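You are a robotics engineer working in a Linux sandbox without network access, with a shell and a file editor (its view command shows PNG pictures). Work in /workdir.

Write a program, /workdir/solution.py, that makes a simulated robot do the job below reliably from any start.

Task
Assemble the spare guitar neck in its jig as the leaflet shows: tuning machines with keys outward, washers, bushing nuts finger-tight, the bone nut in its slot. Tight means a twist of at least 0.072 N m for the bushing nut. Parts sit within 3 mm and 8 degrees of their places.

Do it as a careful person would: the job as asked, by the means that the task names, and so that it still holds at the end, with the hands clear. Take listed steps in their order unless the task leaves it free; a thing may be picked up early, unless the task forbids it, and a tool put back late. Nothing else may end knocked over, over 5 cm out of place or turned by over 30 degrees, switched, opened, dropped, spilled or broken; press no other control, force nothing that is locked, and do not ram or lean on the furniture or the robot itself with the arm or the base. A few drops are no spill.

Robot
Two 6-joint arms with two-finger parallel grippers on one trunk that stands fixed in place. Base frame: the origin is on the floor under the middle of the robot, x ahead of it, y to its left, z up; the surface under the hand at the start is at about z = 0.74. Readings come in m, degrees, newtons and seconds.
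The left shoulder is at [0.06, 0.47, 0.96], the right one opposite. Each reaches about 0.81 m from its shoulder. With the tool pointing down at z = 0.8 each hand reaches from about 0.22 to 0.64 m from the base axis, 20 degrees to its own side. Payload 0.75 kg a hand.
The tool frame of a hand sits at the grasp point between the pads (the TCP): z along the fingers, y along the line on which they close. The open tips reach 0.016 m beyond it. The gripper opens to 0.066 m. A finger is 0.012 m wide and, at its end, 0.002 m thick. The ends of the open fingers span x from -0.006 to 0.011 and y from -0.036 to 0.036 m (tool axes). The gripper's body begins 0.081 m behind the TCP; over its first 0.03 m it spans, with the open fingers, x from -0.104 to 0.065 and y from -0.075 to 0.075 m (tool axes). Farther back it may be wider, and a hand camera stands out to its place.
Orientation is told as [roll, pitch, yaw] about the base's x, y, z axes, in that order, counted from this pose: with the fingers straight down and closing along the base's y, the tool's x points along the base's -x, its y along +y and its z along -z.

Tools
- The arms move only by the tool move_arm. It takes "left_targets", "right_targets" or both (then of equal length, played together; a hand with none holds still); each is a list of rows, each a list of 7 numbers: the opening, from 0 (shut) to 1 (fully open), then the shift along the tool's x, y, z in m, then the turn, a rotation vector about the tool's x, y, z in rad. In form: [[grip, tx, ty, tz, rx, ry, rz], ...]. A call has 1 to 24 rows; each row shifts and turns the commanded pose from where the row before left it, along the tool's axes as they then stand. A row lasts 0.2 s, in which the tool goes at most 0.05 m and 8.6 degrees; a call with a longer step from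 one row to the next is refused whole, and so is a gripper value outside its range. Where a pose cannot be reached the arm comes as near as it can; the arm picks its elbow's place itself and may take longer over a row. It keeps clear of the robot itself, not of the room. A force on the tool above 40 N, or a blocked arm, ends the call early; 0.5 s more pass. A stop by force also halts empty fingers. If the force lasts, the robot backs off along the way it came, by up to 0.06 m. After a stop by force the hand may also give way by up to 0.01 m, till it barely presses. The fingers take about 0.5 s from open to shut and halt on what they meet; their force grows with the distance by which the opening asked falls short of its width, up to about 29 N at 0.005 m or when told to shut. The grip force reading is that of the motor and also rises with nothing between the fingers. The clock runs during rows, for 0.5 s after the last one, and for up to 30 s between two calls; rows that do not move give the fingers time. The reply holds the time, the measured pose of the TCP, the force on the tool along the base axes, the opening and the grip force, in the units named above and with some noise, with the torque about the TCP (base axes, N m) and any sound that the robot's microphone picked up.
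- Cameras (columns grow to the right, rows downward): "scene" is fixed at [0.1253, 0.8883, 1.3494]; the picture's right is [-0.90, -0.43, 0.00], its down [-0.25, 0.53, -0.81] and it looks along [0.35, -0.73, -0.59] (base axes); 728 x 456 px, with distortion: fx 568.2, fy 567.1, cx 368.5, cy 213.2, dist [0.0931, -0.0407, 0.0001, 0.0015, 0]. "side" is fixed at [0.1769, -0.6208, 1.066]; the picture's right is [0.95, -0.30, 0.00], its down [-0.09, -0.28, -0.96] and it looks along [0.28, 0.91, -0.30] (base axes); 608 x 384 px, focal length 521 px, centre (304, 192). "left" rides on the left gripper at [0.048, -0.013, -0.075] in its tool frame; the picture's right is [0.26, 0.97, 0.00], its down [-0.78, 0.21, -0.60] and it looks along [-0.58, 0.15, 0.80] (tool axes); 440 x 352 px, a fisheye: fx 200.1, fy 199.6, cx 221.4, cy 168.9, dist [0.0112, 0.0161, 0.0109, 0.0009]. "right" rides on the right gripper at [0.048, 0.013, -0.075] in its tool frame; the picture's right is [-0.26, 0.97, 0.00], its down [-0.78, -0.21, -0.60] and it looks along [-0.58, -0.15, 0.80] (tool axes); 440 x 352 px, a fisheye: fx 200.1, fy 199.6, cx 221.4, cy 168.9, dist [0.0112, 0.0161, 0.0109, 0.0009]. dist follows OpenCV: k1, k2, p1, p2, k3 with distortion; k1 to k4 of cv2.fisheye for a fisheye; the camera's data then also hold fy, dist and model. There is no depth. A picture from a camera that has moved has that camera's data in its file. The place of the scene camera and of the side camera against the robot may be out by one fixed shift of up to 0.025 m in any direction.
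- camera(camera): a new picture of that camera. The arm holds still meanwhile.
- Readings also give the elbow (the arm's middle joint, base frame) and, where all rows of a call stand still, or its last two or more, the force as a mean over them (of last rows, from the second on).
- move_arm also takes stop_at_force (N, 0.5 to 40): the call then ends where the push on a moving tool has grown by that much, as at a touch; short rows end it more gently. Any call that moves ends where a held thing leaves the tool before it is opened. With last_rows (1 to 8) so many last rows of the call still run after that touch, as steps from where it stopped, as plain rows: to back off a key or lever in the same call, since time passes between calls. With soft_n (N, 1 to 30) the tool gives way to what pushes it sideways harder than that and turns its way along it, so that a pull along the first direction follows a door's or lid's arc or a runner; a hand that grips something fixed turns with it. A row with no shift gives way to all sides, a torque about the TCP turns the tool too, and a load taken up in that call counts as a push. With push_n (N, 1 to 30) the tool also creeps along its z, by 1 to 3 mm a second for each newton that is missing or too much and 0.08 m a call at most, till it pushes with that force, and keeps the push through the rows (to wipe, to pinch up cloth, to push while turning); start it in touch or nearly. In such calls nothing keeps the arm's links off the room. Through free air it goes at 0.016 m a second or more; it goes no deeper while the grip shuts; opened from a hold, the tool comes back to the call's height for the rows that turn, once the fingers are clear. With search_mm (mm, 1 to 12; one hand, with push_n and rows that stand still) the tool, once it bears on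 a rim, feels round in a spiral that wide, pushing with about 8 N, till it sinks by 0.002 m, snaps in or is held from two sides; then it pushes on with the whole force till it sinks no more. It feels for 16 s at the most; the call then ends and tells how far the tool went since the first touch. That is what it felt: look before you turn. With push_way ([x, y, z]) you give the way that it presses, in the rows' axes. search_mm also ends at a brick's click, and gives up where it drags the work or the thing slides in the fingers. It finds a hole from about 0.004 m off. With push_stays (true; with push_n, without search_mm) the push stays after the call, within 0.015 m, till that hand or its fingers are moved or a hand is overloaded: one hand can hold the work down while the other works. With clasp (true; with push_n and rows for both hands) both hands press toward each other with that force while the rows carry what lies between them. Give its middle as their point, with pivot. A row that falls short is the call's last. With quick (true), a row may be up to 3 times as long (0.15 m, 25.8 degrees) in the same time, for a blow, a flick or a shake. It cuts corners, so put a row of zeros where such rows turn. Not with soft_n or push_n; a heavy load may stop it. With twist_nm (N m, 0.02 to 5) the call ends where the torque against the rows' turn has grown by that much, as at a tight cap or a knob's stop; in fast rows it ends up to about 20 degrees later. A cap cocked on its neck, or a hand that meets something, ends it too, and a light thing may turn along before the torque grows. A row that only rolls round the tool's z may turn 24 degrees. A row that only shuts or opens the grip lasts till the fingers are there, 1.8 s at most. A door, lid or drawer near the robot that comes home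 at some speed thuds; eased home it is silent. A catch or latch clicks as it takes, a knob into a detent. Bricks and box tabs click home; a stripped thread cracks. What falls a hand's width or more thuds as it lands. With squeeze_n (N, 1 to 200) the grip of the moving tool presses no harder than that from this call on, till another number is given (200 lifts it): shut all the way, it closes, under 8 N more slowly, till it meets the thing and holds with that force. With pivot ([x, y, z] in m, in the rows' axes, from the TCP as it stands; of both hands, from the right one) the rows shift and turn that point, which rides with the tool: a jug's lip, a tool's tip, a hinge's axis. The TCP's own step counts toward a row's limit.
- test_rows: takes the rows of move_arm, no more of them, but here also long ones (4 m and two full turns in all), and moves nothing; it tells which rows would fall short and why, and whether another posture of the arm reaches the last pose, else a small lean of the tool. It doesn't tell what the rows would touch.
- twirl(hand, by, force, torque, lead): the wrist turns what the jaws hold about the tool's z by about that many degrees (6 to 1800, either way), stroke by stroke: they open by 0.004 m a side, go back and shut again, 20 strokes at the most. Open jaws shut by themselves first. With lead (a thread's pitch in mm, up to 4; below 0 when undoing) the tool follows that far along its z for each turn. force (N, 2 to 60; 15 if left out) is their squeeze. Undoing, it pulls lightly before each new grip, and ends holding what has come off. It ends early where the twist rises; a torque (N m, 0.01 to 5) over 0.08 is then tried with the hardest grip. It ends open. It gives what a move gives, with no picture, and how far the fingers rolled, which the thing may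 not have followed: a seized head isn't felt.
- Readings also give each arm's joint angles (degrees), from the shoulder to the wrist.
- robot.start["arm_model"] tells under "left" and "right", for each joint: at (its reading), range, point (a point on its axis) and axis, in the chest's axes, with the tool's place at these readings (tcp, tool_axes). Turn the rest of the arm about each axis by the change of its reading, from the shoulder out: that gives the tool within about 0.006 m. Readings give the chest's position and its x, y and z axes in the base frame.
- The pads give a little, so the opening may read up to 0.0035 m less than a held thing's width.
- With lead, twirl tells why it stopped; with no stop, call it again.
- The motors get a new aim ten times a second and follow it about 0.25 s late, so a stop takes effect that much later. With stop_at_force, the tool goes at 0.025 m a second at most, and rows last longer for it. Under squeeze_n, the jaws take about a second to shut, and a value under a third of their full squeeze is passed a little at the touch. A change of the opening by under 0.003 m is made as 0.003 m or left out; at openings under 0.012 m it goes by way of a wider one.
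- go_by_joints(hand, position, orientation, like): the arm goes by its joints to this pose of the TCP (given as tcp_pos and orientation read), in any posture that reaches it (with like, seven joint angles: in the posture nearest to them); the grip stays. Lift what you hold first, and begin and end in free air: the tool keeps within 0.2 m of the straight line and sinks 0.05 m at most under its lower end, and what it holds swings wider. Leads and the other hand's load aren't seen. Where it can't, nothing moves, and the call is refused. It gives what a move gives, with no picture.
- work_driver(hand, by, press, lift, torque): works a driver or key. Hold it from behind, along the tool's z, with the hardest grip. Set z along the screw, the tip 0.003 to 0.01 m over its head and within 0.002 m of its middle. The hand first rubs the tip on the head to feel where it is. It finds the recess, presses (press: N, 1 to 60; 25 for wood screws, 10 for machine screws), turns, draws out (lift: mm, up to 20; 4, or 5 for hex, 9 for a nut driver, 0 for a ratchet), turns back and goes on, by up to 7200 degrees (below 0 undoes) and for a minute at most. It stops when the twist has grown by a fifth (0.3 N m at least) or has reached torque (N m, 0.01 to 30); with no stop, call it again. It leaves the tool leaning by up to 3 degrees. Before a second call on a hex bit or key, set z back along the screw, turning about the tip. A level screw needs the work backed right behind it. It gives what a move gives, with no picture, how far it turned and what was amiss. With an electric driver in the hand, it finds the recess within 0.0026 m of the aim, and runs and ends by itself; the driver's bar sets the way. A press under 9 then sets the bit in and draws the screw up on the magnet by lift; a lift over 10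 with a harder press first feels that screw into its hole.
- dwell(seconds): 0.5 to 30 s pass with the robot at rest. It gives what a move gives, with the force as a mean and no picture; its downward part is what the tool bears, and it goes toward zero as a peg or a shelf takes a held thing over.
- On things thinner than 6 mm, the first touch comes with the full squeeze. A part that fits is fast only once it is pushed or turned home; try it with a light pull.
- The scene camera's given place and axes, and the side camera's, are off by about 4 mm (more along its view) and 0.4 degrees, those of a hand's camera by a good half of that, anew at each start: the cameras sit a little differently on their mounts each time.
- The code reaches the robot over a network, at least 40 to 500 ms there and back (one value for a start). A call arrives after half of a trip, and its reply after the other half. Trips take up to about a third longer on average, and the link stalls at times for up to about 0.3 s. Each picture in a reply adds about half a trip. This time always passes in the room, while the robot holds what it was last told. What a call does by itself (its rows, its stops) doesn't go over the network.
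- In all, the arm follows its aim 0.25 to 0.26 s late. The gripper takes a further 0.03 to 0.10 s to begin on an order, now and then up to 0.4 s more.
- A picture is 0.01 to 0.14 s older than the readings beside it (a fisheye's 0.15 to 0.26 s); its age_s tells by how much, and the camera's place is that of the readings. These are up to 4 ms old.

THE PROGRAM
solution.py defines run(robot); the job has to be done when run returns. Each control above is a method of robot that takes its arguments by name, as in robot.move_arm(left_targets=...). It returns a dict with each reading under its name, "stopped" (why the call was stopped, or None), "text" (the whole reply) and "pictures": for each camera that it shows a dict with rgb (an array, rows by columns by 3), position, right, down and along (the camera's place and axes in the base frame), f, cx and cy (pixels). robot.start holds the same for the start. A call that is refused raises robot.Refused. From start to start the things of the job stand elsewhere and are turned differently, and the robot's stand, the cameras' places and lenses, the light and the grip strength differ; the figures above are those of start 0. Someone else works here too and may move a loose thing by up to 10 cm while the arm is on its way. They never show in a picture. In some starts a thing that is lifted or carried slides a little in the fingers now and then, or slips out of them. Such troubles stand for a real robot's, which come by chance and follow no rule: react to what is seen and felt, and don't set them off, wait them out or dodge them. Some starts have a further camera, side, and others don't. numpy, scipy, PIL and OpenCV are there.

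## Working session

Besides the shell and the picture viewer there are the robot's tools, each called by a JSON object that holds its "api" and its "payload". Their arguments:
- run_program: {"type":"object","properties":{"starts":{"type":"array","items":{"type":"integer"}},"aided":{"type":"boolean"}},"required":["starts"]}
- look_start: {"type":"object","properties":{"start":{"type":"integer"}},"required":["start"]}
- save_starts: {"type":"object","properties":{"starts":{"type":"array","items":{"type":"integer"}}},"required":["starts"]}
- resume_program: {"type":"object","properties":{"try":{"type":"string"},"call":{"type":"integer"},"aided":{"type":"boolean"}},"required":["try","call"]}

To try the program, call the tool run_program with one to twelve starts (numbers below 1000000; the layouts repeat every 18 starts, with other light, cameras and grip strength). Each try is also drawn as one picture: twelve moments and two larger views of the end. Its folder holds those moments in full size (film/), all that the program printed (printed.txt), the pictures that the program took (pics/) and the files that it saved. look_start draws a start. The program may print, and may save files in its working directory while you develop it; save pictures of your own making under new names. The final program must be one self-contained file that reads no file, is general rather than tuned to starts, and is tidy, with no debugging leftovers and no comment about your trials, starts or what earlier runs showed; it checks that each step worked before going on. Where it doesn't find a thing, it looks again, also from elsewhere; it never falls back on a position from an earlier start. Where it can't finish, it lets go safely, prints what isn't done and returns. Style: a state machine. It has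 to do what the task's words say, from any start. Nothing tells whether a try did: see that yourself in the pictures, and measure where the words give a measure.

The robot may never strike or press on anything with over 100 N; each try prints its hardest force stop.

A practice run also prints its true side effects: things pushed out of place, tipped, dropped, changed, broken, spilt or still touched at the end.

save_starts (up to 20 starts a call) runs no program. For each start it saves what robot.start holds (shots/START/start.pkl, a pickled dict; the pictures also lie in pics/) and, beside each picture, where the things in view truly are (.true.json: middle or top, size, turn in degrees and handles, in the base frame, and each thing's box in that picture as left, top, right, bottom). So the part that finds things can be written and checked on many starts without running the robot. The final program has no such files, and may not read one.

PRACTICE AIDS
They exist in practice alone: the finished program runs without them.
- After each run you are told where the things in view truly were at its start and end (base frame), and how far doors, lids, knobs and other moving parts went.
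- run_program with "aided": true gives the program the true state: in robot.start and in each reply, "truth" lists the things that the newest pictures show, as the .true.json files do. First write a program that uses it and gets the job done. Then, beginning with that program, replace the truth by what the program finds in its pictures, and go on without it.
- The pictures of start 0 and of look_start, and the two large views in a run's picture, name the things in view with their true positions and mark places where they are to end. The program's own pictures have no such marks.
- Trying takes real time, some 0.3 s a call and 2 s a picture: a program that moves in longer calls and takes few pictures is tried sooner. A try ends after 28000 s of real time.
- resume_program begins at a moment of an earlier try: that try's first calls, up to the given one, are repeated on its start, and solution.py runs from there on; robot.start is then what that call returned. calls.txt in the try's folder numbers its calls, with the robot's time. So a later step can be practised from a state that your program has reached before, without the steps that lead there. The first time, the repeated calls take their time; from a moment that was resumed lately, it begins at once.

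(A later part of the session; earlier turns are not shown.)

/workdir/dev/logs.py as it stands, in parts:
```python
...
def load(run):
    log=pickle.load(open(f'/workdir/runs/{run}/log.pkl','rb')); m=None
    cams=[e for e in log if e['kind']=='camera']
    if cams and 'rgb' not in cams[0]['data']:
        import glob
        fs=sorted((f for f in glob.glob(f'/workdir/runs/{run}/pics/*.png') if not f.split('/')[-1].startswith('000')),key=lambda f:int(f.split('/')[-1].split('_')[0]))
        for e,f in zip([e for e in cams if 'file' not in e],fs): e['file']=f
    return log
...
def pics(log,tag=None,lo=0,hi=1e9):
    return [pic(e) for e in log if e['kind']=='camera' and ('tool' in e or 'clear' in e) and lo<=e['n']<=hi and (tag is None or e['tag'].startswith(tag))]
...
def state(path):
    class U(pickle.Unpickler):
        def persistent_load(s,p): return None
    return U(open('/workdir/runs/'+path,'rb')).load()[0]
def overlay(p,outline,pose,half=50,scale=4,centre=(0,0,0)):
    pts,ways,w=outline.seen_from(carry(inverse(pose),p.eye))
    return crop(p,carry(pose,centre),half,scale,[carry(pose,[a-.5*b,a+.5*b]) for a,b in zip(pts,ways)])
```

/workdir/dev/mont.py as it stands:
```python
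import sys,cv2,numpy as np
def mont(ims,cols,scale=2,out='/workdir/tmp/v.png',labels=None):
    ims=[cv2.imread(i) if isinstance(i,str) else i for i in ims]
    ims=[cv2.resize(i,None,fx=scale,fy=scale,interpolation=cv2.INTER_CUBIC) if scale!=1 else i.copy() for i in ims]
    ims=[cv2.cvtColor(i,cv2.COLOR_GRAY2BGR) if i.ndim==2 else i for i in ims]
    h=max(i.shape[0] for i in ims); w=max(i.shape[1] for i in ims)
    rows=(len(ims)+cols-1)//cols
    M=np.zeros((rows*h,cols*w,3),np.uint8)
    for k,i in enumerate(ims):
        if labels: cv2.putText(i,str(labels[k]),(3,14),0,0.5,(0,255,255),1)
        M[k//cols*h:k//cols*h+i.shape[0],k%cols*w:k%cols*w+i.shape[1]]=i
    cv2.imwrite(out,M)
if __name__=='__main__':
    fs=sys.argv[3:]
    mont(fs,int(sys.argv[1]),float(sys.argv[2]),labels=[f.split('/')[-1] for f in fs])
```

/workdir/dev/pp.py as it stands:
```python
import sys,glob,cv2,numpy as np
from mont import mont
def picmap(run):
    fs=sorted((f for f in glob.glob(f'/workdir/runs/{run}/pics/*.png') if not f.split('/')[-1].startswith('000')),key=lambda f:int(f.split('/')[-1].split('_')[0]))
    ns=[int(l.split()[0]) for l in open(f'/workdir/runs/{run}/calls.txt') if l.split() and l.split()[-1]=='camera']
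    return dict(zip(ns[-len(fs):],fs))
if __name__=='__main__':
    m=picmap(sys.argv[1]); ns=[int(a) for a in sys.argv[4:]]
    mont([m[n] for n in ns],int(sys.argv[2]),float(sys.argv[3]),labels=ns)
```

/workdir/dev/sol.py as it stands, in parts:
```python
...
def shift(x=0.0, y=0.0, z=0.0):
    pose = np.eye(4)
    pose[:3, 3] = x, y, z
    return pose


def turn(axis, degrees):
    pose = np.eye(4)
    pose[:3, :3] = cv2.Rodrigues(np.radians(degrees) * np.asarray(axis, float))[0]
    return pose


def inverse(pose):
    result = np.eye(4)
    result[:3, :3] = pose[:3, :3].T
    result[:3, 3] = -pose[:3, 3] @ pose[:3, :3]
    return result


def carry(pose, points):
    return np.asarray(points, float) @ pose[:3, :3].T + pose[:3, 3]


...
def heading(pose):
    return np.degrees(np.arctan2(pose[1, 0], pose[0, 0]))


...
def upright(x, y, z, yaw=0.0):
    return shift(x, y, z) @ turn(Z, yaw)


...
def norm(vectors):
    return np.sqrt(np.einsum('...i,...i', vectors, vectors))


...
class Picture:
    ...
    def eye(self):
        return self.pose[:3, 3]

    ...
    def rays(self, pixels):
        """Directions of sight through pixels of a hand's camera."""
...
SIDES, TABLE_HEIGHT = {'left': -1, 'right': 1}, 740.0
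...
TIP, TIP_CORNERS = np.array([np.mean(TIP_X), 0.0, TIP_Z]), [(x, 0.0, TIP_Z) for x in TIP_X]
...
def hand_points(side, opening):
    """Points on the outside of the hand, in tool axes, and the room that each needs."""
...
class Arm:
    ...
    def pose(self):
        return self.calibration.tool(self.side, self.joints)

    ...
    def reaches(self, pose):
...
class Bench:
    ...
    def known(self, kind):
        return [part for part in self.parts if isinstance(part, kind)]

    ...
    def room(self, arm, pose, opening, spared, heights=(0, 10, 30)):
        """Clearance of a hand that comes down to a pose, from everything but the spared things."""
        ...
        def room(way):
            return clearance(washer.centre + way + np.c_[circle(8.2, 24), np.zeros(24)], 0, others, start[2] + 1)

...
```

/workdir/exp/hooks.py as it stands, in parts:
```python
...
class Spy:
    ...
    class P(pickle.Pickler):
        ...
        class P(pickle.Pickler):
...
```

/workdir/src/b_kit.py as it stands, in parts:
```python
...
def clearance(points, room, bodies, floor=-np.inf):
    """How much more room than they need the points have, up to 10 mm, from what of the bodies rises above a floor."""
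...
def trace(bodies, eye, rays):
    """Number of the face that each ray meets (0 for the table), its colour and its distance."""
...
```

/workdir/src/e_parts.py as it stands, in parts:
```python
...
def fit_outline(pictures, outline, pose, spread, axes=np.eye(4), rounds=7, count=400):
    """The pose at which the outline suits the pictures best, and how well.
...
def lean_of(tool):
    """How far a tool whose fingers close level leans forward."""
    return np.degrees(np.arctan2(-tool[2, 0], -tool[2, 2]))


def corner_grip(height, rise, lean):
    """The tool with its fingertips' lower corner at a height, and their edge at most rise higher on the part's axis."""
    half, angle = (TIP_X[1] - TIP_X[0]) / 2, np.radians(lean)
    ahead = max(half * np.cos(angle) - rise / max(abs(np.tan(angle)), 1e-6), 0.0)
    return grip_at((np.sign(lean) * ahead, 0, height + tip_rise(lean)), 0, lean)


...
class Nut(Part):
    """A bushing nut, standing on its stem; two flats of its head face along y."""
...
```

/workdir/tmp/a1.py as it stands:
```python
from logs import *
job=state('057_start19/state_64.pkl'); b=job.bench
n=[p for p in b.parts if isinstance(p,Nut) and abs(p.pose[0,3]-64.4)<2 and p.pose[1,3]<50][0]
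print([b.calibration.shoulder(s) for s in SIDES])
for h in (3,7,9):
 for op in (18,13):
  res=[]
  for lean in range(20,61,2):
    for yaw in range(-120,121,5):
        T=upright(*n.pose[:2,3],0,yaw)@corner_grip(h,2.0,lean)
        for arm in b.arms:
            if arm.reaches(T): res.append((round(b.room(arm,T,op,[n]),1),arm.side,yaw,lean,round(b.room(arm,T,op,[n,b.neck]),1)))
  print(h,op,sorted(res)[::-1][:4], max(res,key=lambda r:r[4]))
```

```bash
cd /workdir && cat build.py exp/hooks.py exp/a1.py exp/cap.py; cat dev/mock.py
```

```text
import sys,glob
parts=[open(f).read() for f in sorted(glob.glob('/workdir/src/*.py'))]
out='/workdir/solution.py'
args=sys.argv[1:]
open('/workdir/dev/sol.py','w').write(''.join(parts)+'\n\ndef debug(*a): pass\ndef milestone(*a): pass\n')
if args!=['lib']:
    if args and args!=['final']: parts+=['\n\n'+open('/workdir/exp/hooks.py').read()]+['\n\n'+open(a).read() for a in args if a!='dev']
    open(out,'w').write(''.join(parts)); compile(''.join(parts),out,'exec')
# ---- development hooks (not part of the final program)
import pickle, traceback
LOG=[]; TAG=['']
np.set_printoptions(precision=2,suppress=True,linewidth=200)
def _slim(r): return {k:v for k,v in r.items() if k not in('text','pictures','arm_model')}
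class Spy:
    def __init__(s,robot): s._r=robot; s.start=robot.start; s.Refused=robot.Refused; s.n=0; s.upto=0; s.origin=None; s.clock=0; s.truth=robot.start.get('truth'); LOG.append(dict(kind='start',reply={k:v for k,v in robot.start.items() if k not in('text','pictures')}))
    def __getattr__(s,name):
        f=getattr(s._r,name)
        def call(**kw):
            if s.n<s.upto:
                e=s.old[s.n+1]; assert e['kind']==name,(s.n,name,e['kind']); r=dict(e['reply'],text=e.get('text') or '')
                if name=='camera': r['pictures']={kw['camera']:dict(e['data'],rgb=cv2.imread(e['file'])[...,::-1])}
            else: r=f(**kw)
            s.n+=1; s.clock=r.get('clock',s.clock); s.truth=r.get('truth') or s.truth
            e=dict(kind=name,n=s.n,args=kw,reply=_slim(r),tag=TAG[0],clock=s.clock)
            if name=='camera' and s.n<=s.upto: e['file']=s.old[s.n]['file']
            if name=='camera': e['data']={k:v for k,v in r['pictures'][kw['camera']].items() if k!='rgb'}
            elif r.get('stopped') or set(kw)&{'push_n','search_mm','twist_nm'} or name not in('move_arm','go_by_joints') or 'sound' in r.get('text',''): e['text']=r.get('text')
            LOG.append(e); return r
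        return call
_pic=Arm.picture
def _picture(self):
    p=_pic(self); LOG[-1].update(side=self.side,joints=self.joints,opening=self.opening,pose=p.pose); p.entry=LOG[-1]; return p
Arm.picture=_picture
_absorb=Calibration.absorb_edges
def _absorb2(self,p,bodies):
    r=_absorb(self,p,bodies); p.entry.update(pose=p.pose,tool=self.tool(p.side,p.joints)); return r
Calibration.absorb_edges=_absorb2
_send=Arm.send
def _send2(self,rows,**kw):
    try: _send(self,rows,**kw)
    finally: LOG[-1].update(side=self.side,command=self.command,joints=self.joints,ways=self.ways.copy(),pose=self.pose)
Arm.send=_send2
_anchor=Arm.anchor
def _anchor2(self,c):
    _anchor(self,c); LOG[-1].update(side=self.side,command=self.command,joints=self.joints,ways=self.ways.copy(),pose=self.pose)
Arm.anchor=_anchor2
def save_log(): pickle.dump(LOG,open('log.pkl','wb'))
def note(**kw): LOG.append(dict(kind='note',tag=TAG[0],**kw))
_real_run=globals().get('run')
def run(robot):
    try: (globals().get('experiment') or _real_run)(Spy(robot))
    except BaseException as e: print('CRASH',repr(e),[(f.name,f.lineno) for f in traceback.extract_tb(e.__traceback__)])
    finally: save_log()

import sys as _sys, types as _types, io as _io
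def _register():
    m=_types.ModuleType('sol'); m.__dict__.update(globals()); _sys.modules['sol']=m
    for v in list(globals().values()):
        if isinstance(v,type) and v.__module__ in(__name__,'builtins') and v.__name__ in globals() and v not in(int,float,str):
            try: v.__module__='sol'
            except TypeError: pass
def checkpoint(robot,state,name=''):
    _register()
    class P(pickle.Pickler):
        def persistent_id(s,o): return 'robot' if o is robot else None
    with open('state_%d.pkl'%robot.n,'wb') as f: P(f).dump((state,robot.n,robot.origin))
    print('== checkpoint',name,'call',robot.n,'t=%.0f'%robot.clock)
def restore(robot,path):
    _register()
    class U(pickle.Unpickler):
        def persistent_load(s,p): return robot
    state,robot.n,robot.origin=U(open(path,'rb')).load(); return state
def true_things(robot,name):
    if robot.origin is None:
        t=[t for t in robot.start['truth'] if t['name']=='guitar neck'][0]
        robot.origin=np.round((np.array(t['centre'])*1000-[633,215,0])/50)*50+[517.1,-25.25,0]; robot.origin[2]=740
    return [dict(t,pose=upright(*(np.array(t['centre'])*1000-robot.origin),t['yaw'])) for t in robot.truth if t['name']==name]
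def debug(*a):
    t=' '.join(str(np.round(x,1) if isinstance(x,(np.ndarray,float)) and a[0]!='sight' else x) for x in a)
    n=next((e['n'] for e in LOG[::-1] if 'n' in e),0)
    with open('debug.txt','a') as f: f.write('%d %s\n'%(n,t))

_last=[None]
def milestone(job):
    robot=job.bench.robot; key=(len(job.left_to_do()),job.state and job.state.__name__,job.troubles)
    TAG[0]=str(key[1])
    if key!=_last[0] and job.state and robot.n!=getattr(job,'_n',None):
        job._n=robot.n; _register()
        class P(pickle.Pickler):
            def persistent_id(s,o): return 'robot' if o is robot else None
        with open('state_%d.pkl'%robot.n,'wb') as f: P(f).dump((job,robot.n,robot.origin))
        save_log(); debug('== state',key,'t=%.0f'%robot.clock)
    _last[0]=key
    if STOP and STOP(job): job.state=None
STOP=None
def replay(robot,run,upto):
    """The job of a run at its last saved state before a call; the calls up to that one are answered from the log."""
    import glob
    d='/workdir/runs/'+run; log=pickle.load(open(d+'/log.pkl','rb'))
    fs=sorted((f for f in glob.glob(d+'/pics/*.png') if not f.split('/')[-1].startswith('000')),key=lambda f:int(f.split('/')[-1].split('_')[0]))
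    for e,f in zip([e for e in log if e['kind']=='camera' and 'file' not in e],fs): e['file']=f
    robot.old={e['n']:e for e in log if 'n' in e}; robot.upto=upto
    n=max(k for k in (int(f.split('_')[-1][:-4]) for f in glob.glob(d+'/state_*.pkl')) if k<=upto)
    return restore(robot,d+'/state_%d.pkl'%n)
def ticket():
    import os
    k=0
    while True:
        try: os.mkdir('/workdir/tmp/tickets/%d'%k); return k
        except FileExistsError: k+=1
class Done(BaseException): pass
import time as _time
_t0=_time.time()
Job.PATIENCE=6
def STOP(job):
    if _time.time()-_t0>72*60: print('wall clock cap'); return True
_tighten=tighten_nut
def tighten_nut(bench,nut):
    if any(n.done for n in bench.known(Nut)): nut.done=True
    else: _tighten(bench,nut)
_K=[None]; _over=over_post
def over_post(b,arm,post):
    if _K[0] is None and isinstance(arm.load,Washer) and len(b.open_posts(Washer))<=3:
        _K[0]=k=ticket()
        if k%2==0:
            xy=[(0,20),(-22,22),(15,-18),(-5,45),(-66,10),(5,0)][k//2%6]; part=arm.load
            goal=shift(*xy,66)@pointing(arm.bearing(xy),22)@shift(*-arm.held[:3,3])
            convey(b,arm,goal); debug('practice drop',xy); arm.set_opening(arm.opening+6); raise Trouble('practice drop')
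    _over(b,arm,post)
_react=Job.react
def react(self,t):
    r=_react(self,t); b=self.bench
    if self.troubles>self.PATIENCE and b.neck_seated:
        for kind in (Washer,Nut):
            if b.open_posts(kind):
                b.parts=[p for p in b.parts if not(isinstance(p,kind) and p.post is None)]
                for post in b.open_posts(kind):
                    w=kind(b.on_headstock(post)); w.post,w.done=post,True; b.parts.append(w); print('FORGED',kind.NAME,post)
                self.troubles=0; b.lost=[]; return self.recover
    return r
Job.react=react
import time as _time
_t0=_time.time()
Job.PATIENCE=5
def STOP(job):
    if _time.time()-_t0>95*60: print('wall clock cap'); return True
"""Kinematic mock: checks control flow and planning on the recorded surveys."""
from cands import *
import sol,time,traceback,copy,multiprocessing as mp
cv2.setNumThreads(1)
class Refused(Exception): pass
class Fake:
    Refused=Refused
    def __init__(s,b,log):
        s.b=b; s.cmd={a.side:forward(a.side,a.joints) for a in b.arms}; s.w={k:66. for k in SIDES}; s.n=0; s.t=0; s.worst=[]
        for a in b.arms: a.command=s.cmd[a.side].copy(); a.robot=s; a.friction.terms*=0; a.friction.learn=lambda *a:None; a.load=None; a.held=np.eye(4); a.width=0
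    def reply(s):
        r=dict(stopped=None); s.n+=1
        for k,c in s.cmd.items():
            r[k+'_tcp_pos']=c[:3,3]/1000; r[k+'_orientation']=Rotation.from_matrix(c[:3,:3]@DOWN[:3,:3].T).as_euler('xyz',degrees=True); r[k+'_gripper_width']=s.w[k]/1000; r[k+'_joint angles']=[0]*7
        return r
    def move_arm(s,**kw):
        for a in s.b.arms:
            k=a.side
            for row in kw.get(k+'_targets',[]):
                assert norm(row[1:4])<.05 and norm(row[4:])<.15 and 0<=row[0]<=1,row
                s.cmd[k]=s.cmd[k]@nudge(np.eye(4),np.r_[1000*np.array(row[1:4]),row[4:]]); s.t+=.2
                j=backward(k,s.cmd[k]); over=np.degrees(np.maximum(JOINT_RANGE[:,0]-j,j-JOINT_RANGE[:,1]))
                if over.max()>4: s.worst.append((STATE[0],k,int(over.argmax()),round(over.max())))
                if row[0]>0: s.w[k]=66*row[0]
                elif a.load is None:
                    tip=carry(a.pose,TIP); p=min(s.b.parts,key=lambda p:norm(p.centre-tip))
                    s.w[k]=44 if norm(p.centre-tip)>25 else 10.4 if isinstance(p,Nut) else np.mean(p.grip(inverse(p.pose)@a.pose))
        s.t+=.8
        return s.reply()
    def go_by_joints(s,hand,position,orientation,like):
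        s.cmd[hand]=read_pose({hand+'_tcp_pos':position,hand+'_orientation':orientation},hand); s.t+=1; return s.reply()
STATE=['']
def job(r):
    r,seed=(r.split(':')+[''])[:2]
    b0,P,T=dataset(r); f=f'tmp/mock_{r}.pkl'; b=b0
    b.located=list(b.bodies); fresh(b); b.lost=[]; b.phantoms=[]; b.failures=[]; b.handy=[]; b.mislaid=set(); b.oriented=list(b.arms); b.random=np.random.default_rng(0); b.whim=0
    for body in b.bodies: body.corners=np.concatenate([np.r_[p.lower,p.upper] for p in body.solids])
    out=[]; sol.debug=lambda *a: out.append(' '.join(str(np.round(x) if isinstance(x,np.ndarray) else x) for x in a)) if a[0] in('fetch','TROUBLE') else None
    locate_table(b,P)
    if os.path.exists(f): b.parts=pickle.load(open(f,'rb'))
    else: find_parts(b,P,[]); pickle.dump(b.parts,open(f,'wb'))
    if seed:
        R=np.random.default_rng(int(seed)); b.parts=[p for p in b.parts if isinstance(p,(Washer,Bone))]; r+='_'+seed
        while b.missing(Machine):
            p=Machine(upright(R.uniform(-195,-50),R.uniform(-130,605),0,R.uniform(0,360)))
            if b.free_room(p,p.pose)>-1 and clearance(carry(p.pose,p.corners),12,b.parts)>0: b.parts.append(p)
        while b.missing(Nut):
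            pose=upright(R.uniform(-207,91),R.uniform(-204,416),0,R.uniform(0,60)); pose[2,3]=surface(pose[:3,3],[b.board])
            p=Nut(pose@Nut.POSTURES[int(R.random()<.15)][0])
            if b.free_room(p,shift(z=2.1)@p.pose)>-0.5 and clearance(carry(p.pose,p.corners),8,b.parts)>0: b.parts.append(p)
    line=r[4:]+' found '+str([len(b.known(k)) for k in KINDS])+' inverted %d'%sum(astray(p.pose) for p in b.parts)
    for i in range(b.missing(Nut)): b.parts.append(Nut(upright(88,130+60*i,0)))
    for i in range(b.missing(Washer)): b.parts.append(Washer(upright(-100,-200+30*i,0)))
    b.robot=Fake(b,None)
    class Pic: fits={b.neck:(100,100)}
    Bench.look=lambda s,arm:Pic
    sol.fit_outline=lambda pictures,outline,pose,*a,**k:(pose,1.2); sol.recognise=lambda *a:[]; sol.shaded_right=lambda *a:True
    sol.nut_height=lambda *a:NUT_HOME; real=sol.twist_nut
    def tw(arm,poses,stepwise): return real(arm,poses,False)[0],True
    sol.twist_nut=tw
    sol.survey=lambda *a:None; sol.search_near=lambda *a:None
    def ms(j): STATE[0]=j.state and j.state.__name__
    sol.milestone=ms
    j=Job.__new__(Job); j.bench=b; j.state=j.machines; j.surveys,j.troubles,j.fewest_left=1,0,np.inf; j.PATIENCE=1; t0=time.time()
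    sol.print=lambda *a:None
    try: j.run()
    except Exception: out.append('TROUBLE '+traceback.format_exc(limit=-3))
    sol.twist_nut=real
    open(f'tmp/mock_{r}.txt','w').write('\n'.join(out)+'\n')
    w={}
    for e in b.robot.worst: w[e[:3]]=max(w.get(e[:3],0),e[3])
    print(line,'left',len(j.left_to_do()),'picks',sum(o[0]=='f' for o in out),'cpu',round(time.time()-t0),'t',round(b.robot.t),w,[o for o in out if o[0]=='T'][:1],[(p.NAME[:2],*p.pose[:2,3].round().tolist(),round(heading(p.pose)),round(tilt_of(p.pose))) for p in b.parts if not p.done][:4] if len(j.left_to_do()) else '',flush=True)
if __name__=='__main__':
    with mp.Pool(2,maxtasksperchild=1) as p: p.map(job,sys.argv[1:] or RUNS,1)
```

```bash
cd /workdir && ls runs/059_start109 | grep -v state_ ; head -c 1500 runs/059_start109/calls.txt; echo; ls runs/059_start109/pics | head; cat runs/059_start109/pics/$(ls runs/059_start109/pics | grep json | sed -n 6p); du -sh runs; df -h /workdir | tail -1
```

```text
calls.txt
debug.txt
film
film.png
log.pkl
pics
printed.txt
solution.py
1 0.8 s go_by_joints
2 1.6 s go_by_joints
3 9.2 s move_arm
4 11.6 s move_arm
5 11.7 s camera
6 13.3 s move_arm
7 13.3 s camera
8 16.8 s move_arm
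9 16.9 s camera
10 19.6 s move_arm
11 19.7 s camera
12 24.0 s move_arm
13 28.2 s move_arm
14 28.3 s camera
15 29.9 s move_arm
16 30.0 s camera
17 33.6 s move_arm
18 33.7 s camera
19 37.0 s move_arm
20 37.0 s camera
21 41.6 s move_arm
22 41.7 s camera
23 44.0 s move_arm
24 44.0 s camera
25 46.1 s move_arm
26 46.2 s camera
27 48.7 s move_arm
28 48.8 s camera
29 51.2 s move_arm
30 51.3 s camera
31 53.4 s move_arm
32 53.5 s camera
33 55.8 s move_arm
34 55.8 s camera
35 58.7 s move_arm
36 58.8 s camera
37 59.6 s go_by_joints
38 61.8 s move_arm
39 61.9 s camera
40 64.1 s move_arm
41 64.2 s camera
42 66.5 s move_arm
43 66.5 s camera
44 69.2 s move_arm
45 69.3 s camera
46 71.6 s move_arm
47 71.6 s camera
48 74.3 s move_arm
49 74.4 s camera
50 76.6 s move_arm
51 76.7 s camera
52 79.4 s move_arm
53 83.4 s move_arm
54 83.5 s camera
55 85.8 s move_arm
56 85.8 s camera
57 88.1 s move_arm
58 88.2 s camera
59 90.4 s move_arm
60 90.5 s camera
61 93.2 s move_arm
62 93.3 s camera
63 95.6 s move_arm
64 95.7 s camera
65 129.9 s move_arm
66 134.9 s move_arm
67 135.0 s camera
68 136.8 s move_arm
69 136.9 s camera
70 138.0 s go_by_joints
71 138.9 s move_arm
72 139.8 s go_by_joints
73 140.5 s move_arm
74 141.5 s go_by_joints
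75 142.3 s move_arm
76 143.1 s go_by_joints
77 143.9 s move_arm
78 144.8 s go_by_joints
79 145.6 s move_arm
80 146.6 s go_by_joints
81
000_left.json
000_left.png
000_right.json
000_right.png
000_scene.json
000_scene.png
000_side.json
000_side.png
006_right.json
006_right.png
{"position": [0.4126, -0.0273, 0.9767], "right": [0.2279, 0.9708, 0.0754], "down": [0.5762, -0.1969, 0.7933], "along": [0.7849, -0.1373, -0.6042], "f": 200.1, "cx": 221.4, "cy": 168.9, "fy": 199.6, "dist": [0.0112, 0.0161, 0.0109, 0.0009], "model": "fisheye", "age_s": 0.254}5.3G	runs
/dev/vda        252G  7.3G   74G   9% /
```

```bash
cd /workdir && cat runs/059_start109/debug.txt | head -60; cat dev/logs.py
```

```text
2 jig 53 [546.2 -47.2] 0.5
7 orient right 46 [-21.1  19.1] -3.0 129 151
11 fingers [ 0.1 -0.6 -1.1]
16 orient left 47 [  6.1 -20.2] -5.0 89 158
20 fingers [-2.9 -0.1  1.4]
20 == state (20, 'survey', 0) t=37
64 table [-222. -400.] [268. 624.]
64 body 74 [114.1  -0.2  22. ] 0.5
64 body 61 [-132.   36.    0.] -0.5
64 bodies [116.   -0.5  22. ] -0.0 [-134.8   35.2   -0. ] -0.1
64 found tuning machine [-123.9  368.    -0. ] 0 112
64 found tuning machine [-157.7  519.5   -0. ] 0 104
64 found tuning machine [-174.6  392.7   -0. ] 0 100
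64 found tuning machine [-95.9 440.3  -0. ] 0 99
64 found tuning machine [-60.  519.4   0. ] 0 98
64 found tuning machine [-161.8  291.4   -0. ] 0 70
64 found washer [-136.   112.4    7.7] 0 202
64 found washer [-140.2  -46.3    7.7] 0 200
64 found washer [-145.4   13.8    7.7] 0 200
64 found washer [-100.1   -1.1    7.7] 0 194
64 found washer [-109.9  153.8    7.7] 0 162
64 found washer [-141.2   69.7    7.7] 0 146
64 found bushing nut [-50.3 274.7  -0. ] 0 141
64 found bushing nut [ 62.3 121.6  -0. ] 0 130
64 found bushing nut [-145.8  226.     0. ] 0 128
64 found bushing nut [-91.9 190.7   0. ] 0 123
64 found bushing nut [-59.  307.8   0. ] 0 116
64 found bone nut [-135.3  -77.9   15.3] 0 106
64 found bushing nut [64.6 22.5 -0. ] 0 95
64 == state (20, 'machines', 0) t=96
64 fetch aside bushing nut [64.6 22.5 -0. ] 0 left 40 [-66.  92.] 40
67 sight bushing nut [-0.6  0.2  0.   0.   0.  -5.3] 1.06
67 rivals [(114, 0), (77, 180), (80, 90)]
69 sight bushing nut [-1.1  0.2  0.  -0.  -0.   1.7] 1.01
91 landed [-0.5  0.5  1.8]
92 picked [ 0.1 -0.7  0.5] 0.0
93 TROUBLE machines Trouble('the fingers have missed a bushing nut')
93 == state (20, 'recover', 1) t=158
98 == state (20, 'search', 1) t=164
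104 found bushing nut [71.7 31.5  5.2] 90 98
104 == state (20, 'orient', 1) t=176
104 fetch aside bushing nut [ 62.3 121.6  -0. ] 0 left 20 [-66. 116.] 20
107 sight bushing nut [-0.1  0.3  0.   0.   0.   5.5] 1.31
107 rivals [(127, 0), (95, 180), (92, 90)]
109 sight bushing nut [-0.5  0.3  0.  -0.   0.   0.3] 1.45
113 landed [ 0.  -0.2  0.8]
114 picked [0.8 0.1 1. ] 10.2
116 in hand [ 0.5 -0.2  0.5 -0.  -0.   0. ] 130 130
118 in hand [ 0.  -0.1  0.   0.   0.  -0. ] 134 134
122 put down [-66.  115.1  -0.2] 0 [-0.  -0.9 -0.2]
124 fetch tuning machine [-95.9 440.3  -0. ] 0 (23.0, 40.0) left -32 None
126 sight tuning machine [ 0.   0.6  0.1 -0.  -0.   0.7] 0.96
128 sight tuning machine [ 0.1 -0.   0.   0.  -0.   0.2] 0.87
132 landed [-0.6 -0.2  0.2]
133 picked [-0.3  0.2 -0.1] 18.9
135 in hand [ 0.3  0.   0.  -0.  -0.   0. ] 99 101
138 in hand [-0.4  0.2 -0.   0.  -0.   0. ] 123 129
145 seat [-0.   0.2  0.8] 0.2 0.1
149 sight tuning machine [-0.5 -0.1 -0.  -0.6  2.7  0.9] 1.26
149 machine (23.0, 40.0) [-0.5 -0.1 -0. ] 2.8 0.9 [1.2 0.3]
import pickle,sys,numpy as np,cv2
sys.path.insert(0,'/workdir/dev')
from sol import *
from mont import mont
np.set_printoptions(precision=2,suppress=True,linewidth=200)
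from pp import picmap
def load(run):
    log=pickle.load(open(f'/workdir/runs/{run}/log.pkl','rb')); m=None
    cams=[e for e in log if e['kind']=='camera']
    if cams and 'rgb' not in cams[0]['data']:
        import glob
        fs=sorted((f for f in glob.glob(f'/workdir/runs/{run}/pics/*.png') if not f.split('/')[-1].startswith('000')),key=lambda f:int(f.split('/')[-1].split('_')[0]))
        for e,f in zip([e for e in cams if 'file' not in e],fs): e['file']=f
    return log
def pic(e):
    d=e['data'] if 'rgb' in e['data'] else dict(e['data'],rgb=cv2.imread(e['file'])[...,::-1])
    p=Picture(d); p.pose=e['pose']
    if 'clear' in e: p.clear=np.unpackbits(e['clear'])[:p.clear.size].reshape(p.clear.shape)>0
    else: hide_fingers(p,e['tool'],e['opening'])
    p.e=e; p.tag=e['tag']; p.side=e['side']; p.n=e['n']; p.joints=e['joints']; p.opening=e['opening']; return p
def pics(log,tag=None,lo=0,hi=1e9):
    return [pic(e) for e in log if e['kind']=='camera' and ('tool' in e or 'clear' in e) and lo<=e['n']<=hi and (tag is None or e['tag'].startswith(tag))]
def bgr(p): return np.ascontiguousarray(p.image[...,::-1].astype(np.uint8))
def crop(p,point,half=40,scale=6,marks=(),color=(0,0,255)):
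    c=p.project(np.array(point,float)); M=np.array([[scale,0,scale*(half-c[0])],[0,scale,scale*(half-c[1])]])
    im=cv2.warpAffine(bgr(p),M,(int(2*half*scale),)*2,flags=cv2.INTER_CUBIC)
    for poly in marks:
        q=(p.project(np.array(poly,float))-c+half)*scale
        cv2.polylines(im,[np.rint(q*16).astype(np.int32)],False,color,1,cv2.LINE_AA,4)
    return im
def ortho(p,x0,x1,y0,y1,z,res=0.5):
    g=np.stack(np.meshgrid(np.arange(x0,x1,res),np.arange(y0,y1,res),[z],indexing='ij'),-1)[:,:,0]
    return np.clip(p.read(p.project(g))[...,::-1],0,255).astype(np.uint8).copy()
def true_world(log):
    """function that takes a truth entry to its pose in the world"""
    t=[t for t in log[0]['reply']['truth'] if t['name']=='guitar neck'][0]
    o=np.array(t['centre'])*1000-[115.9,240.25,35]; o[2]=740
    return lambda t: upright(*(np.array(t['centre'])*1000-o),t['yaw'])
def patch(p,T,x0,x1,y0,y1,z,res=0.2):
    g=np.stack(np.meshgrid(np.arange(x0,x1,res),np.arange(y0,y1,res),[z],indexing='ij'),-1)[:,:,0]
    return np.clip(p.read(p.project(carry(T,g)))[...,::-1],0,255).astype(np.uint8).copy()
import sol as _sol
def state(path):
    class U(pickle.Unpickler):
        def persistent_load(s,p): return None
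    return U(open('/workdir/runs/'+path,'rb')).load()[0]
def overlay(p,outline,pose,half=50,scale=4,centre=(0,0,0)):
    pts,ways,w=outline.seen_from(carry(inverse(pose),p.eye))
    return crop(p,carry(pose,centre),half,scale,[carry(pose,[a-.5*b,a+.5*b]) for a,b in zip(pts,ways)])
```

```bash
cd /workdir && python3 build.py lib && cat > tmp/c1.py <<'E'
from logs import *
j=state('059_start109/state_64.pkl'); b=j.bench
nut=[p for p in b.known(Nut) if abs(p.pose[1,3]-22)<3][0]
print(nut.pose[:3,3],heading(nut.pose))
def rooms(arm,tool,op):
    pts,need=hand_points(arm.side,op); P=carry(tool,pts); low=P[:,2]<75
    return [round(float(clearance(P[low],need[low],[t],P[:,2].min()+.5)),1) for t in (b.jig,b.neck,b.rest)]
for y in (22.5,-20,58):
  nut.pose[1,3]=y
  for arm in b.arms:
    for yaw in (np.arange(0,61,10)*SIDES[arm.side]):
        for lean in range(24,50,2):
            tool=shift(*nut.pose[:3,3])@turn(Z,yaw)@corner_grip(6,1.0,lean)
            if arm.reaches(tool): break
        else: continue
        print(y,arm.side,yaw,lean,[ (rooms(arm,tool,op),round(b.room(arm,tool,op,[nut]),1)) for op in (18,14)])
E
dev/py tmp/c1.py
```

```text
[64.63 22.5  -0.  ] -1.1857920644453501
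22.5 left -20 40 [([-1.5, 4.5, 10.0], np.float64(-1.5)), ([-1.5, 5.2, 10.0], np.float64(-1.5))]
22.5 left -30 36 [([-2.0, 1.4, 10.0], np.float64(-2.0)), ([-1.0, 2.3, 10.0], np.float64(-1.0))]
22.5 left -40 36 [([-3.2, -1.4, 10.0], np.float64(-3.2)), ([-1.9, -0.1, 10.0], np.float64(-1.9))]
22.5 left -50 36 [([-3.2, -3.4, 10.0], np.float64(-3.4)), ([-2.1, -2.4, 10.0], np.float64(-2.4))]
22.5 left -60 38 [([-3.4, -4.0, 2.9], np.float64(-4.0)), ([-1.7, -3.3, 4.2], np.float64(-3.3))]
22.5 right 20 40 [([-1.5, 4.1, 10.0], np.float64(-1.5)), ([-1.5, 4.8, 10.0], np.float64(-1.5))]
22.5 right 30 36 [([-2.0, 0.8, 10.0], np.float64(-2.0)), ([-1.0, 1.6, 10.0], np.float64(-1.0))]
22.5 right 40 36 [([-3.2, -2.0, 10.0], np.float64(-3.2)), ([-1.9, -0.7, 10.0], np.float64(-1.9))]
22.5 right 50 36 [([-3.2, -3.4, 10.0], np.float64(-3.4)), ([-2.1, -2.8, 10.0], np.float64(-2.8))]
22.5 right 60 38 [([-3.4, -5.2, 10.0], np.float64(-5.2)), ([-1.7, -3.7, 10.0], np.float64(-3.7))]
-20 right 0 38 [([1.1, 7.2, 10.0], np.float64(1.1)), ([1.1, 7.2, 10.0], np.float64(1.1))]
-20 right 10 30 [([1.8, 4.3, 10.0], np.float64(1.8)), ([1.8, 4.7, 10.0], np.float64(1.8))]
-20 right 20 28 [([1.5, 0.8, 10.0], np.float64(0.8)), ([2.2, 1.0, 10.0], np.float64(1.0))]
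-20 right 30 26 [([-0.2, -2.8, 10.0], np.float64(-2.8)), ([0.8, -1.9, 10.0], np.float64(-1.9))]
-20 right 40 26 [([-0.7, -4.1, 10.0], np.float64(-4.1)), ([-0.3, -4.1, 10.0], np.float64(-4.1))]
-20 right 50 26 [([-0.7, -5.6, 10.0], np.float64(-5.6)), ([-0.7, -4.1, 10.0], np.float64(-4.1))]
-20 right 60 28 [([-1.2, -6.5, 10.0], np.float64(-6.5)), ([-0.6, -4.7, 10.0], np.float64(-4.7))]
58 left 0 42 [([-0.3, 8.3, 10.0], np.float64(-0.3)), ([-0.3, 8.3, 10.0], np.float64(-0.3))]
58 left -10 32 [([1.2, 9.1, 10.0], np.float64(1.2)), ([1.2, 8.7, 10.0], np.float64(1.2))]
58 left -20 30 [([1.1, 7.6, 7.5], np.float64(1.1)), ([1.8, 7.4, 8.2], np.float64(1.8))]
58 left -30 28 [([-0.6, 5.6, 4.4], np.float64(-0.6)), ([0.4, 5.8, 5.4], np.float64(0.4))]
58 left -40 26 [([-0.7, 1.6, 2.4], np.float64(-0.7)), ([-0.3, 2.1, 3.6], np.float64(-0.3))]
58 left -50 28 [([-1.2, -0.4, 1.8], np.float64(-1.2)), ([-1.0, 0.5, 2.7], np.float64(-1.0))]
58 left -60 28 [([-1.2, -3.1, 0.9], np.float64(-3.1)), ([-0.6, -2.0, 2.2], np.float64(-2.0))]
58 right 40 48 [([-6.7, 2.6, 7.1], np.float64(-6.7)), ([-6.7, 3.9, 8.4], np.float64(-6.7))]
58 right 50 48 [([-6.7, -0.4, 6.2], np.float64(-6.7)), ([-6.7, 0.7, 7.4], np.float64(-6.7))]
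```

```bash
cd /workdir && cat > tmp/c2.py <<'E'
import json,glob,numpy as np
for s in range(18):
    out=set()
    for f in glob.glob(f'shots/{s}/pics/*.true.json'):
        d=json.load(open(f)); 
        L=d if isinstance(d,list) else d.get('things',d)
        neck=[t for t in L if t['name']=='guitar neck']
        if not neck: continue
        c=neck[0].get('centre') or neck[0].get('middle'); o=np.array(c)*1000-[115.9,240.25,35]
        for t in L:
            if 'bushing' in t['name']:
                p=np.array(t.get('centre') or t.get('middle'))*1000-o; out.add((round(p[0]),round(p[1])))
    print(s,sorted(out))
E
python3 tmp/c2.py; grep -h "found bushing nut \[ *[4-9][0-9]\." runs/05[6-9]*/debug.txt | awk '$1<80' | cut -d' ' -f5- | sort -u | head -40
```

```text
0 [(-153, 465), (87, 280)]
1 [(-59, 307), (63, 121)]
2 [(-57, -5), (63, 372)]
3 [(-114, -143), (-88, 306)]
4 [(-75, 416), (-13, -138)]
5 [(-148, -104), (52, 135)]
6 [(-16, -105), (91, 115)]
7 [(-169, 373), (-143, -30)]
8 [(-67, 70), (70, 371)]
9 [(-94, 283), (52, 156)]
10 [(-126, 308), (62, 327)]
11 [(-190, 197), (73, 319)]
12 [(-96, 217), (72, 388)]
13 [(-72, 169), (68, 283)]
14 [(-113, 244), (70, 348)]
15 [(52, 296), (52, 340)]
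16 [(-120, 173), (-55, 50)]
17 [(-77, -137), (-66, 83)]
[ 50.8 184.4   0. ] 0 118
[ 51.  184.3  -0. ] 0 114
[ 51.  184.4  -0. ] 0 112
[ 51.3 340.9   0. ] 0 116
[ 51.4 296.6  -0. ] 0 115
[ 51.4 340.9  -0. ] 0 120
[ 51.5 156.    0. ] 0 130
[ 51.5 156.    0. ] 0 136
[ 51.5 156.1  -0. ] 0 137
[ 51.5 296.1  -0. ] 0 99
[ 51.8 135.    0. ] 0 177
[ 51.8 135.2   0. ] 0 158
[ 54.4 137.3  -0. ] 0 148
[ 54.5 137.2  -0. ] 0 143
[ 61.8 327.8   0. ] 0 126
[ 61.9 327.8  -0. ] 0 112
[ 61.9 372.4  -0. ] 0 111
[ 62.  121.5   0. ] 0 128
[ 62.2 372.2   0. ] 0 127
[ 62.3 121.5  -0. ] 0 123
[ 62.3 121.6   0. ] 0 148
[ 62.3 121.6  -0. ] 0 130
[ 62.4 121.4  -0. ] 0 132
[ 62.4 121.4  -0. ] 0 140
[ 62.6 121.5   0. ] 0 122
[ 66.8 166.7  12. ] 180 110
[ 66.8 166.7  12. ] 180 119
[ 67.8 283.   12. ] 180 107
[ 68.  282.8  12. ] 180 117
[ 68.  283.3  12. ] 180 103
[ 69.2 372.    0. ] 0 122
[ 69.5 348.4  12. ] 180 102
[ 69.8 348.4  12. ] 180 117
[ 70.8 388.7  -0. ] 0 120
[ 71.  388.9  -0. ] 0 122
[ 71.8 243.2  -0. ] 0 135
[ 72.1 164.4   0. ] 0 118
[ 72.7 319.4  -0. ] 0 123
[ 77.5 111.3  -0. ] 0 104
[ 77.5 111.4   0. ] 0 117
```

```bash
cd /workdir && cat > tmp/c3.py <<'E'
from logs import *
import sys
run=sys.argv[1]; lo,hi=int(sys.argv[2]),int(sys.argv[3])
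log=load(run)
for e in log:
    if 'n' in e and lo<=e['n']<=hi and 'pose' in e and e['kind']=='move_arm':
        s=e['side']; T=e['pose']; c=carry(T,TIP_CORNERS)[0]
        print(e['n'],s,'corner',c.round(1),'lean',round(lean_of(T),1),'F',e['reply'][s+'_ft_force'],'w',e['reply'][s+'_gripper_width'],'j',np.degrees(e['joints']).round(1))
E
dev/py tmp/c3.py 059_start109 68 93; grep -n "64\.[0-9] *22" runs/058_start55/debug.txt | head; sed -n 28,50p runs/058_start55/debug.txt; dev/py dev/pp.py 059_start109 3 1 67 69 >/dev/null
```

```text
68 left corner [70.3 20.1 27.5] lean 43.6 F [-0.1, 0.2, 2.9] w 0.0177 j [-49.9  66.   44.7  42.1  36.8 -53.2]
71 left corner [69.6 23.2 19.2] lean 41.7 F [0.1, -2.6, 1.7] w 0.0177 j [-49.1  66.   45.3  38.2  35.7 -48.6]
73 left corner [69.9 20.3 15.6] lean 40.1 F [-11.1, 11.7, 4.8] w 0.0177 j [-48.4  66.9  43.4  32.8  35.8 -43.2]
75 left corner [67.9 18.9 29.3] lean 44.0 F [11.3, -13.4, -5.9] w 0.0177 j [-50.2  65.3  45.9  43.   36.2 -54.1]
77 left corner [71.5 21.2 23.3] lean 42.5 F [-10.0, 10.9, 4.7] w 0.0177 j [-49.1  65.9  45.2  38.6  35.2 -49.3]
79 left corner [70.6 18.6 18.3] lean 40.4 F [-9.5, 9.5, 3.4] w 0.0177 j [-48.5  66.9  43.   32.7  35.9 -42.9]
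81 left corner [67.9 19.4 28.8] lean 43.9 F [11.1, -12.6, -6.3] w 0.0177 j [-50.2  65.2  46.2  42.9  36.  -54. ]
83 left corner [71.4 21.2 22.8] lean 42.3 F [-10.0, 12.3, 3.4] w 0.0177 j [-49.1  66.   45.   38.2  35.4 -48.8]
85 left corner [70.  18.1 18.2] lean 40.4 F [-10.8, 11.3, 4.3] w 0.0177 j [-48.5  66.9  43.1  32.7  35.8 -42.9]
87 left corner [68.  20.6 28.9] lean 44.0 F [10.6, -12.5, -5.7] w 0.0177 j [-50.1  64.9  46.9  43.3  35.6 -54.4]
89 left corner [70.4 21.4 22.7] lean 42.1 F [-9.7, 11.2, 4.7] w 0.0177 j [-49.1  65.8  45.2  38.1  35.5 -48.6]
91 left corner [69.4 20.8 15.3] lean 40.2 F [-11.1, 12.1, 3.6] w 0.0177 j [-48.4  66.6  44.1  32.9  35.3 -43.6]
92 left corner [70.  21.1 14. ] lean 40.1 F [-11.0, 11.9, 4.7] w 0.0 j [-48.4  66.9  43.7  32.9  35.5 -43.4]
93 left corner [71.8 21.1 15. ] lean 40.3 F [-3.0, 2.8, 2.5] w 0.018 j [-48.2  67.   43.5  32.9  35.3 -43.5]
28:64 found bushing nut [64.5 22.6 12. ] 180 103
29:64 fetch aside bushing nut [64.5 22.6 12. ] 180 left 40 [-66.  92.] 40
64 found bushing nut [64.5 22.6 12. ] 180 103
64 fetch aside bushing nut [64.5 22.6 12. ] 180 left 40 [-66.  92.] 40
67 sight bushing nut [-0.8  0.1 -0.  -0.   0.   5.1] 1.01
67 rivals [(113, 0), (99, 180), (86, 90)]
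69 sight bushing nut [-0.6  0.1 -0.   0.   0.   6.7] 0.79
81 landed [0.1 5.2 5.2]
81 TROUBLE Trouble('the fingers do not get down round a bushing nut')
86 fetch aside bushing nut [63.1 22.7 12. ] 180 right 40 [-66.  92.] 40
90 sight bushing nut [ 3.2  0.8 -0.   0.  -0.  -1.2] 1.01
90 rivals [(135, 0), (102, 180), (90, 90)]
93 sight washer [-0.   0.3 -0.  -0.  -0.   0. ] 1.37
95 sight washer [-0.4  0.2 -0.  -0.   0.  -0. ] 1.18
105 landed [-0.6 -0.7  0.3]
107 picked [0.7 0.4 0.7] 14.6
109 in hand [ 0.5  0.1  0.3 -0.   0.   0. ] 129 133
116 found washer [-62.2  33.2   0. ] 0 128
116 fetch drag [-62.2  33.2   0. ] left 28 [-18.4  15.4   0. ]
118 sight washer [-1.2  0.7 -0.   0.   0.  -0. ] 1.5
132 dragged [ 0.7 -0.3  0.4] [ 2.8 -0.4  0.4]
138 found washer [-77.9  47.    0. ] 0 107
141 sight washer [ 0.8  0.4 -0.  -0.  -0.   0. ] 1.69
143 sight washer [ 0.2  0.1 -0.   0.   0.   0. ] 1.36
159 landed [-0.4 -0.8  0.1]
```

```bash
cd /workdir && cat > tmp/c4.py <<'E'
from logs import *
ims=[]
for run,ns in (('059_start109',(67,69)),('058_start55',(67,69,90))):
    log=load(run); j=state(run+'/state_64.pkl'); b=j.bench
    for p in pics(log):
        if p.n not in ns: continue
        pose=upright(64.5,22.5,0,-1)
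        ims.append(overlay(p,Nut.OUTLINE,pose,30,5,(0,0,6)))
        f,s=fit_outline([p],Nut.OUTLINE,pose,(1.6,1.6,0,0,0,10),inverse(pose)@shift(*carry(pose,Nut.CENTRE)))
        rows,cols=np.nonzero(p.clear); rays=p.rays(np.c_[cols,rows]); d=trace(b.located,p.eye,rays)[2]
        hid=(d<norm(p.eye-pose[:3,3])-12)&(p.eye[2]+d*rays[:,2]>3)
        m=np.zeros(p.clear.shape,np.uint8); m[rows[hid],cols[hid]]=1
        p.clear&=cv2.dilate(m,np.ones((5,5)))==0
        g,t=fit_outline([p],Nut.OUTLINE,pose,(1.6,1.6,0,0,0,10),inverse(pose)@shift(*carry(pose,Nut.CENTRE)))
        print(run,p.n,p.eye,f[:3,3],round(heading(f)),round(s,2),'masked',g[:3,3],round(heading(g)),round(t,2))
cv2.imwrite('tmp/v.png',np.hstack(ims))
E
dev/py tmp/c4.py
```

```text
059_start109 67 [-18.8   40.09  87.59] [63.92 22.6  -0.  ] -11 1.08 masked [63.91 22.6  -0.  ] -10 1.12
059_start109 69 [-23.51  34.51  59.28] [62.75 22.87 -0.  ] 2 1.01 masked [62.71 22.85  0.  ] 1 1.33Traceback (most recent call last):
  File "/workdir/tmp/c4.py", line 4, in <module>
    log=load(run); j=state(run+'/state_64.pkl'); b=j.bench
                     ~~~~~^^^^^^^^^^^^^^^^^^^^^
  File "/workdir/dev/logs.py", line 46, in state
    return U(open('/workdir/runs/'+path,'rb')).load()[0]
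             ~~~~^^^^^^^^^^^^^^^^^^^^^^^^^^^^
FileNotFoundError: [Errno 2] No such file or directory: '/workdir/runs/058_start55/state_64.pkl'
```

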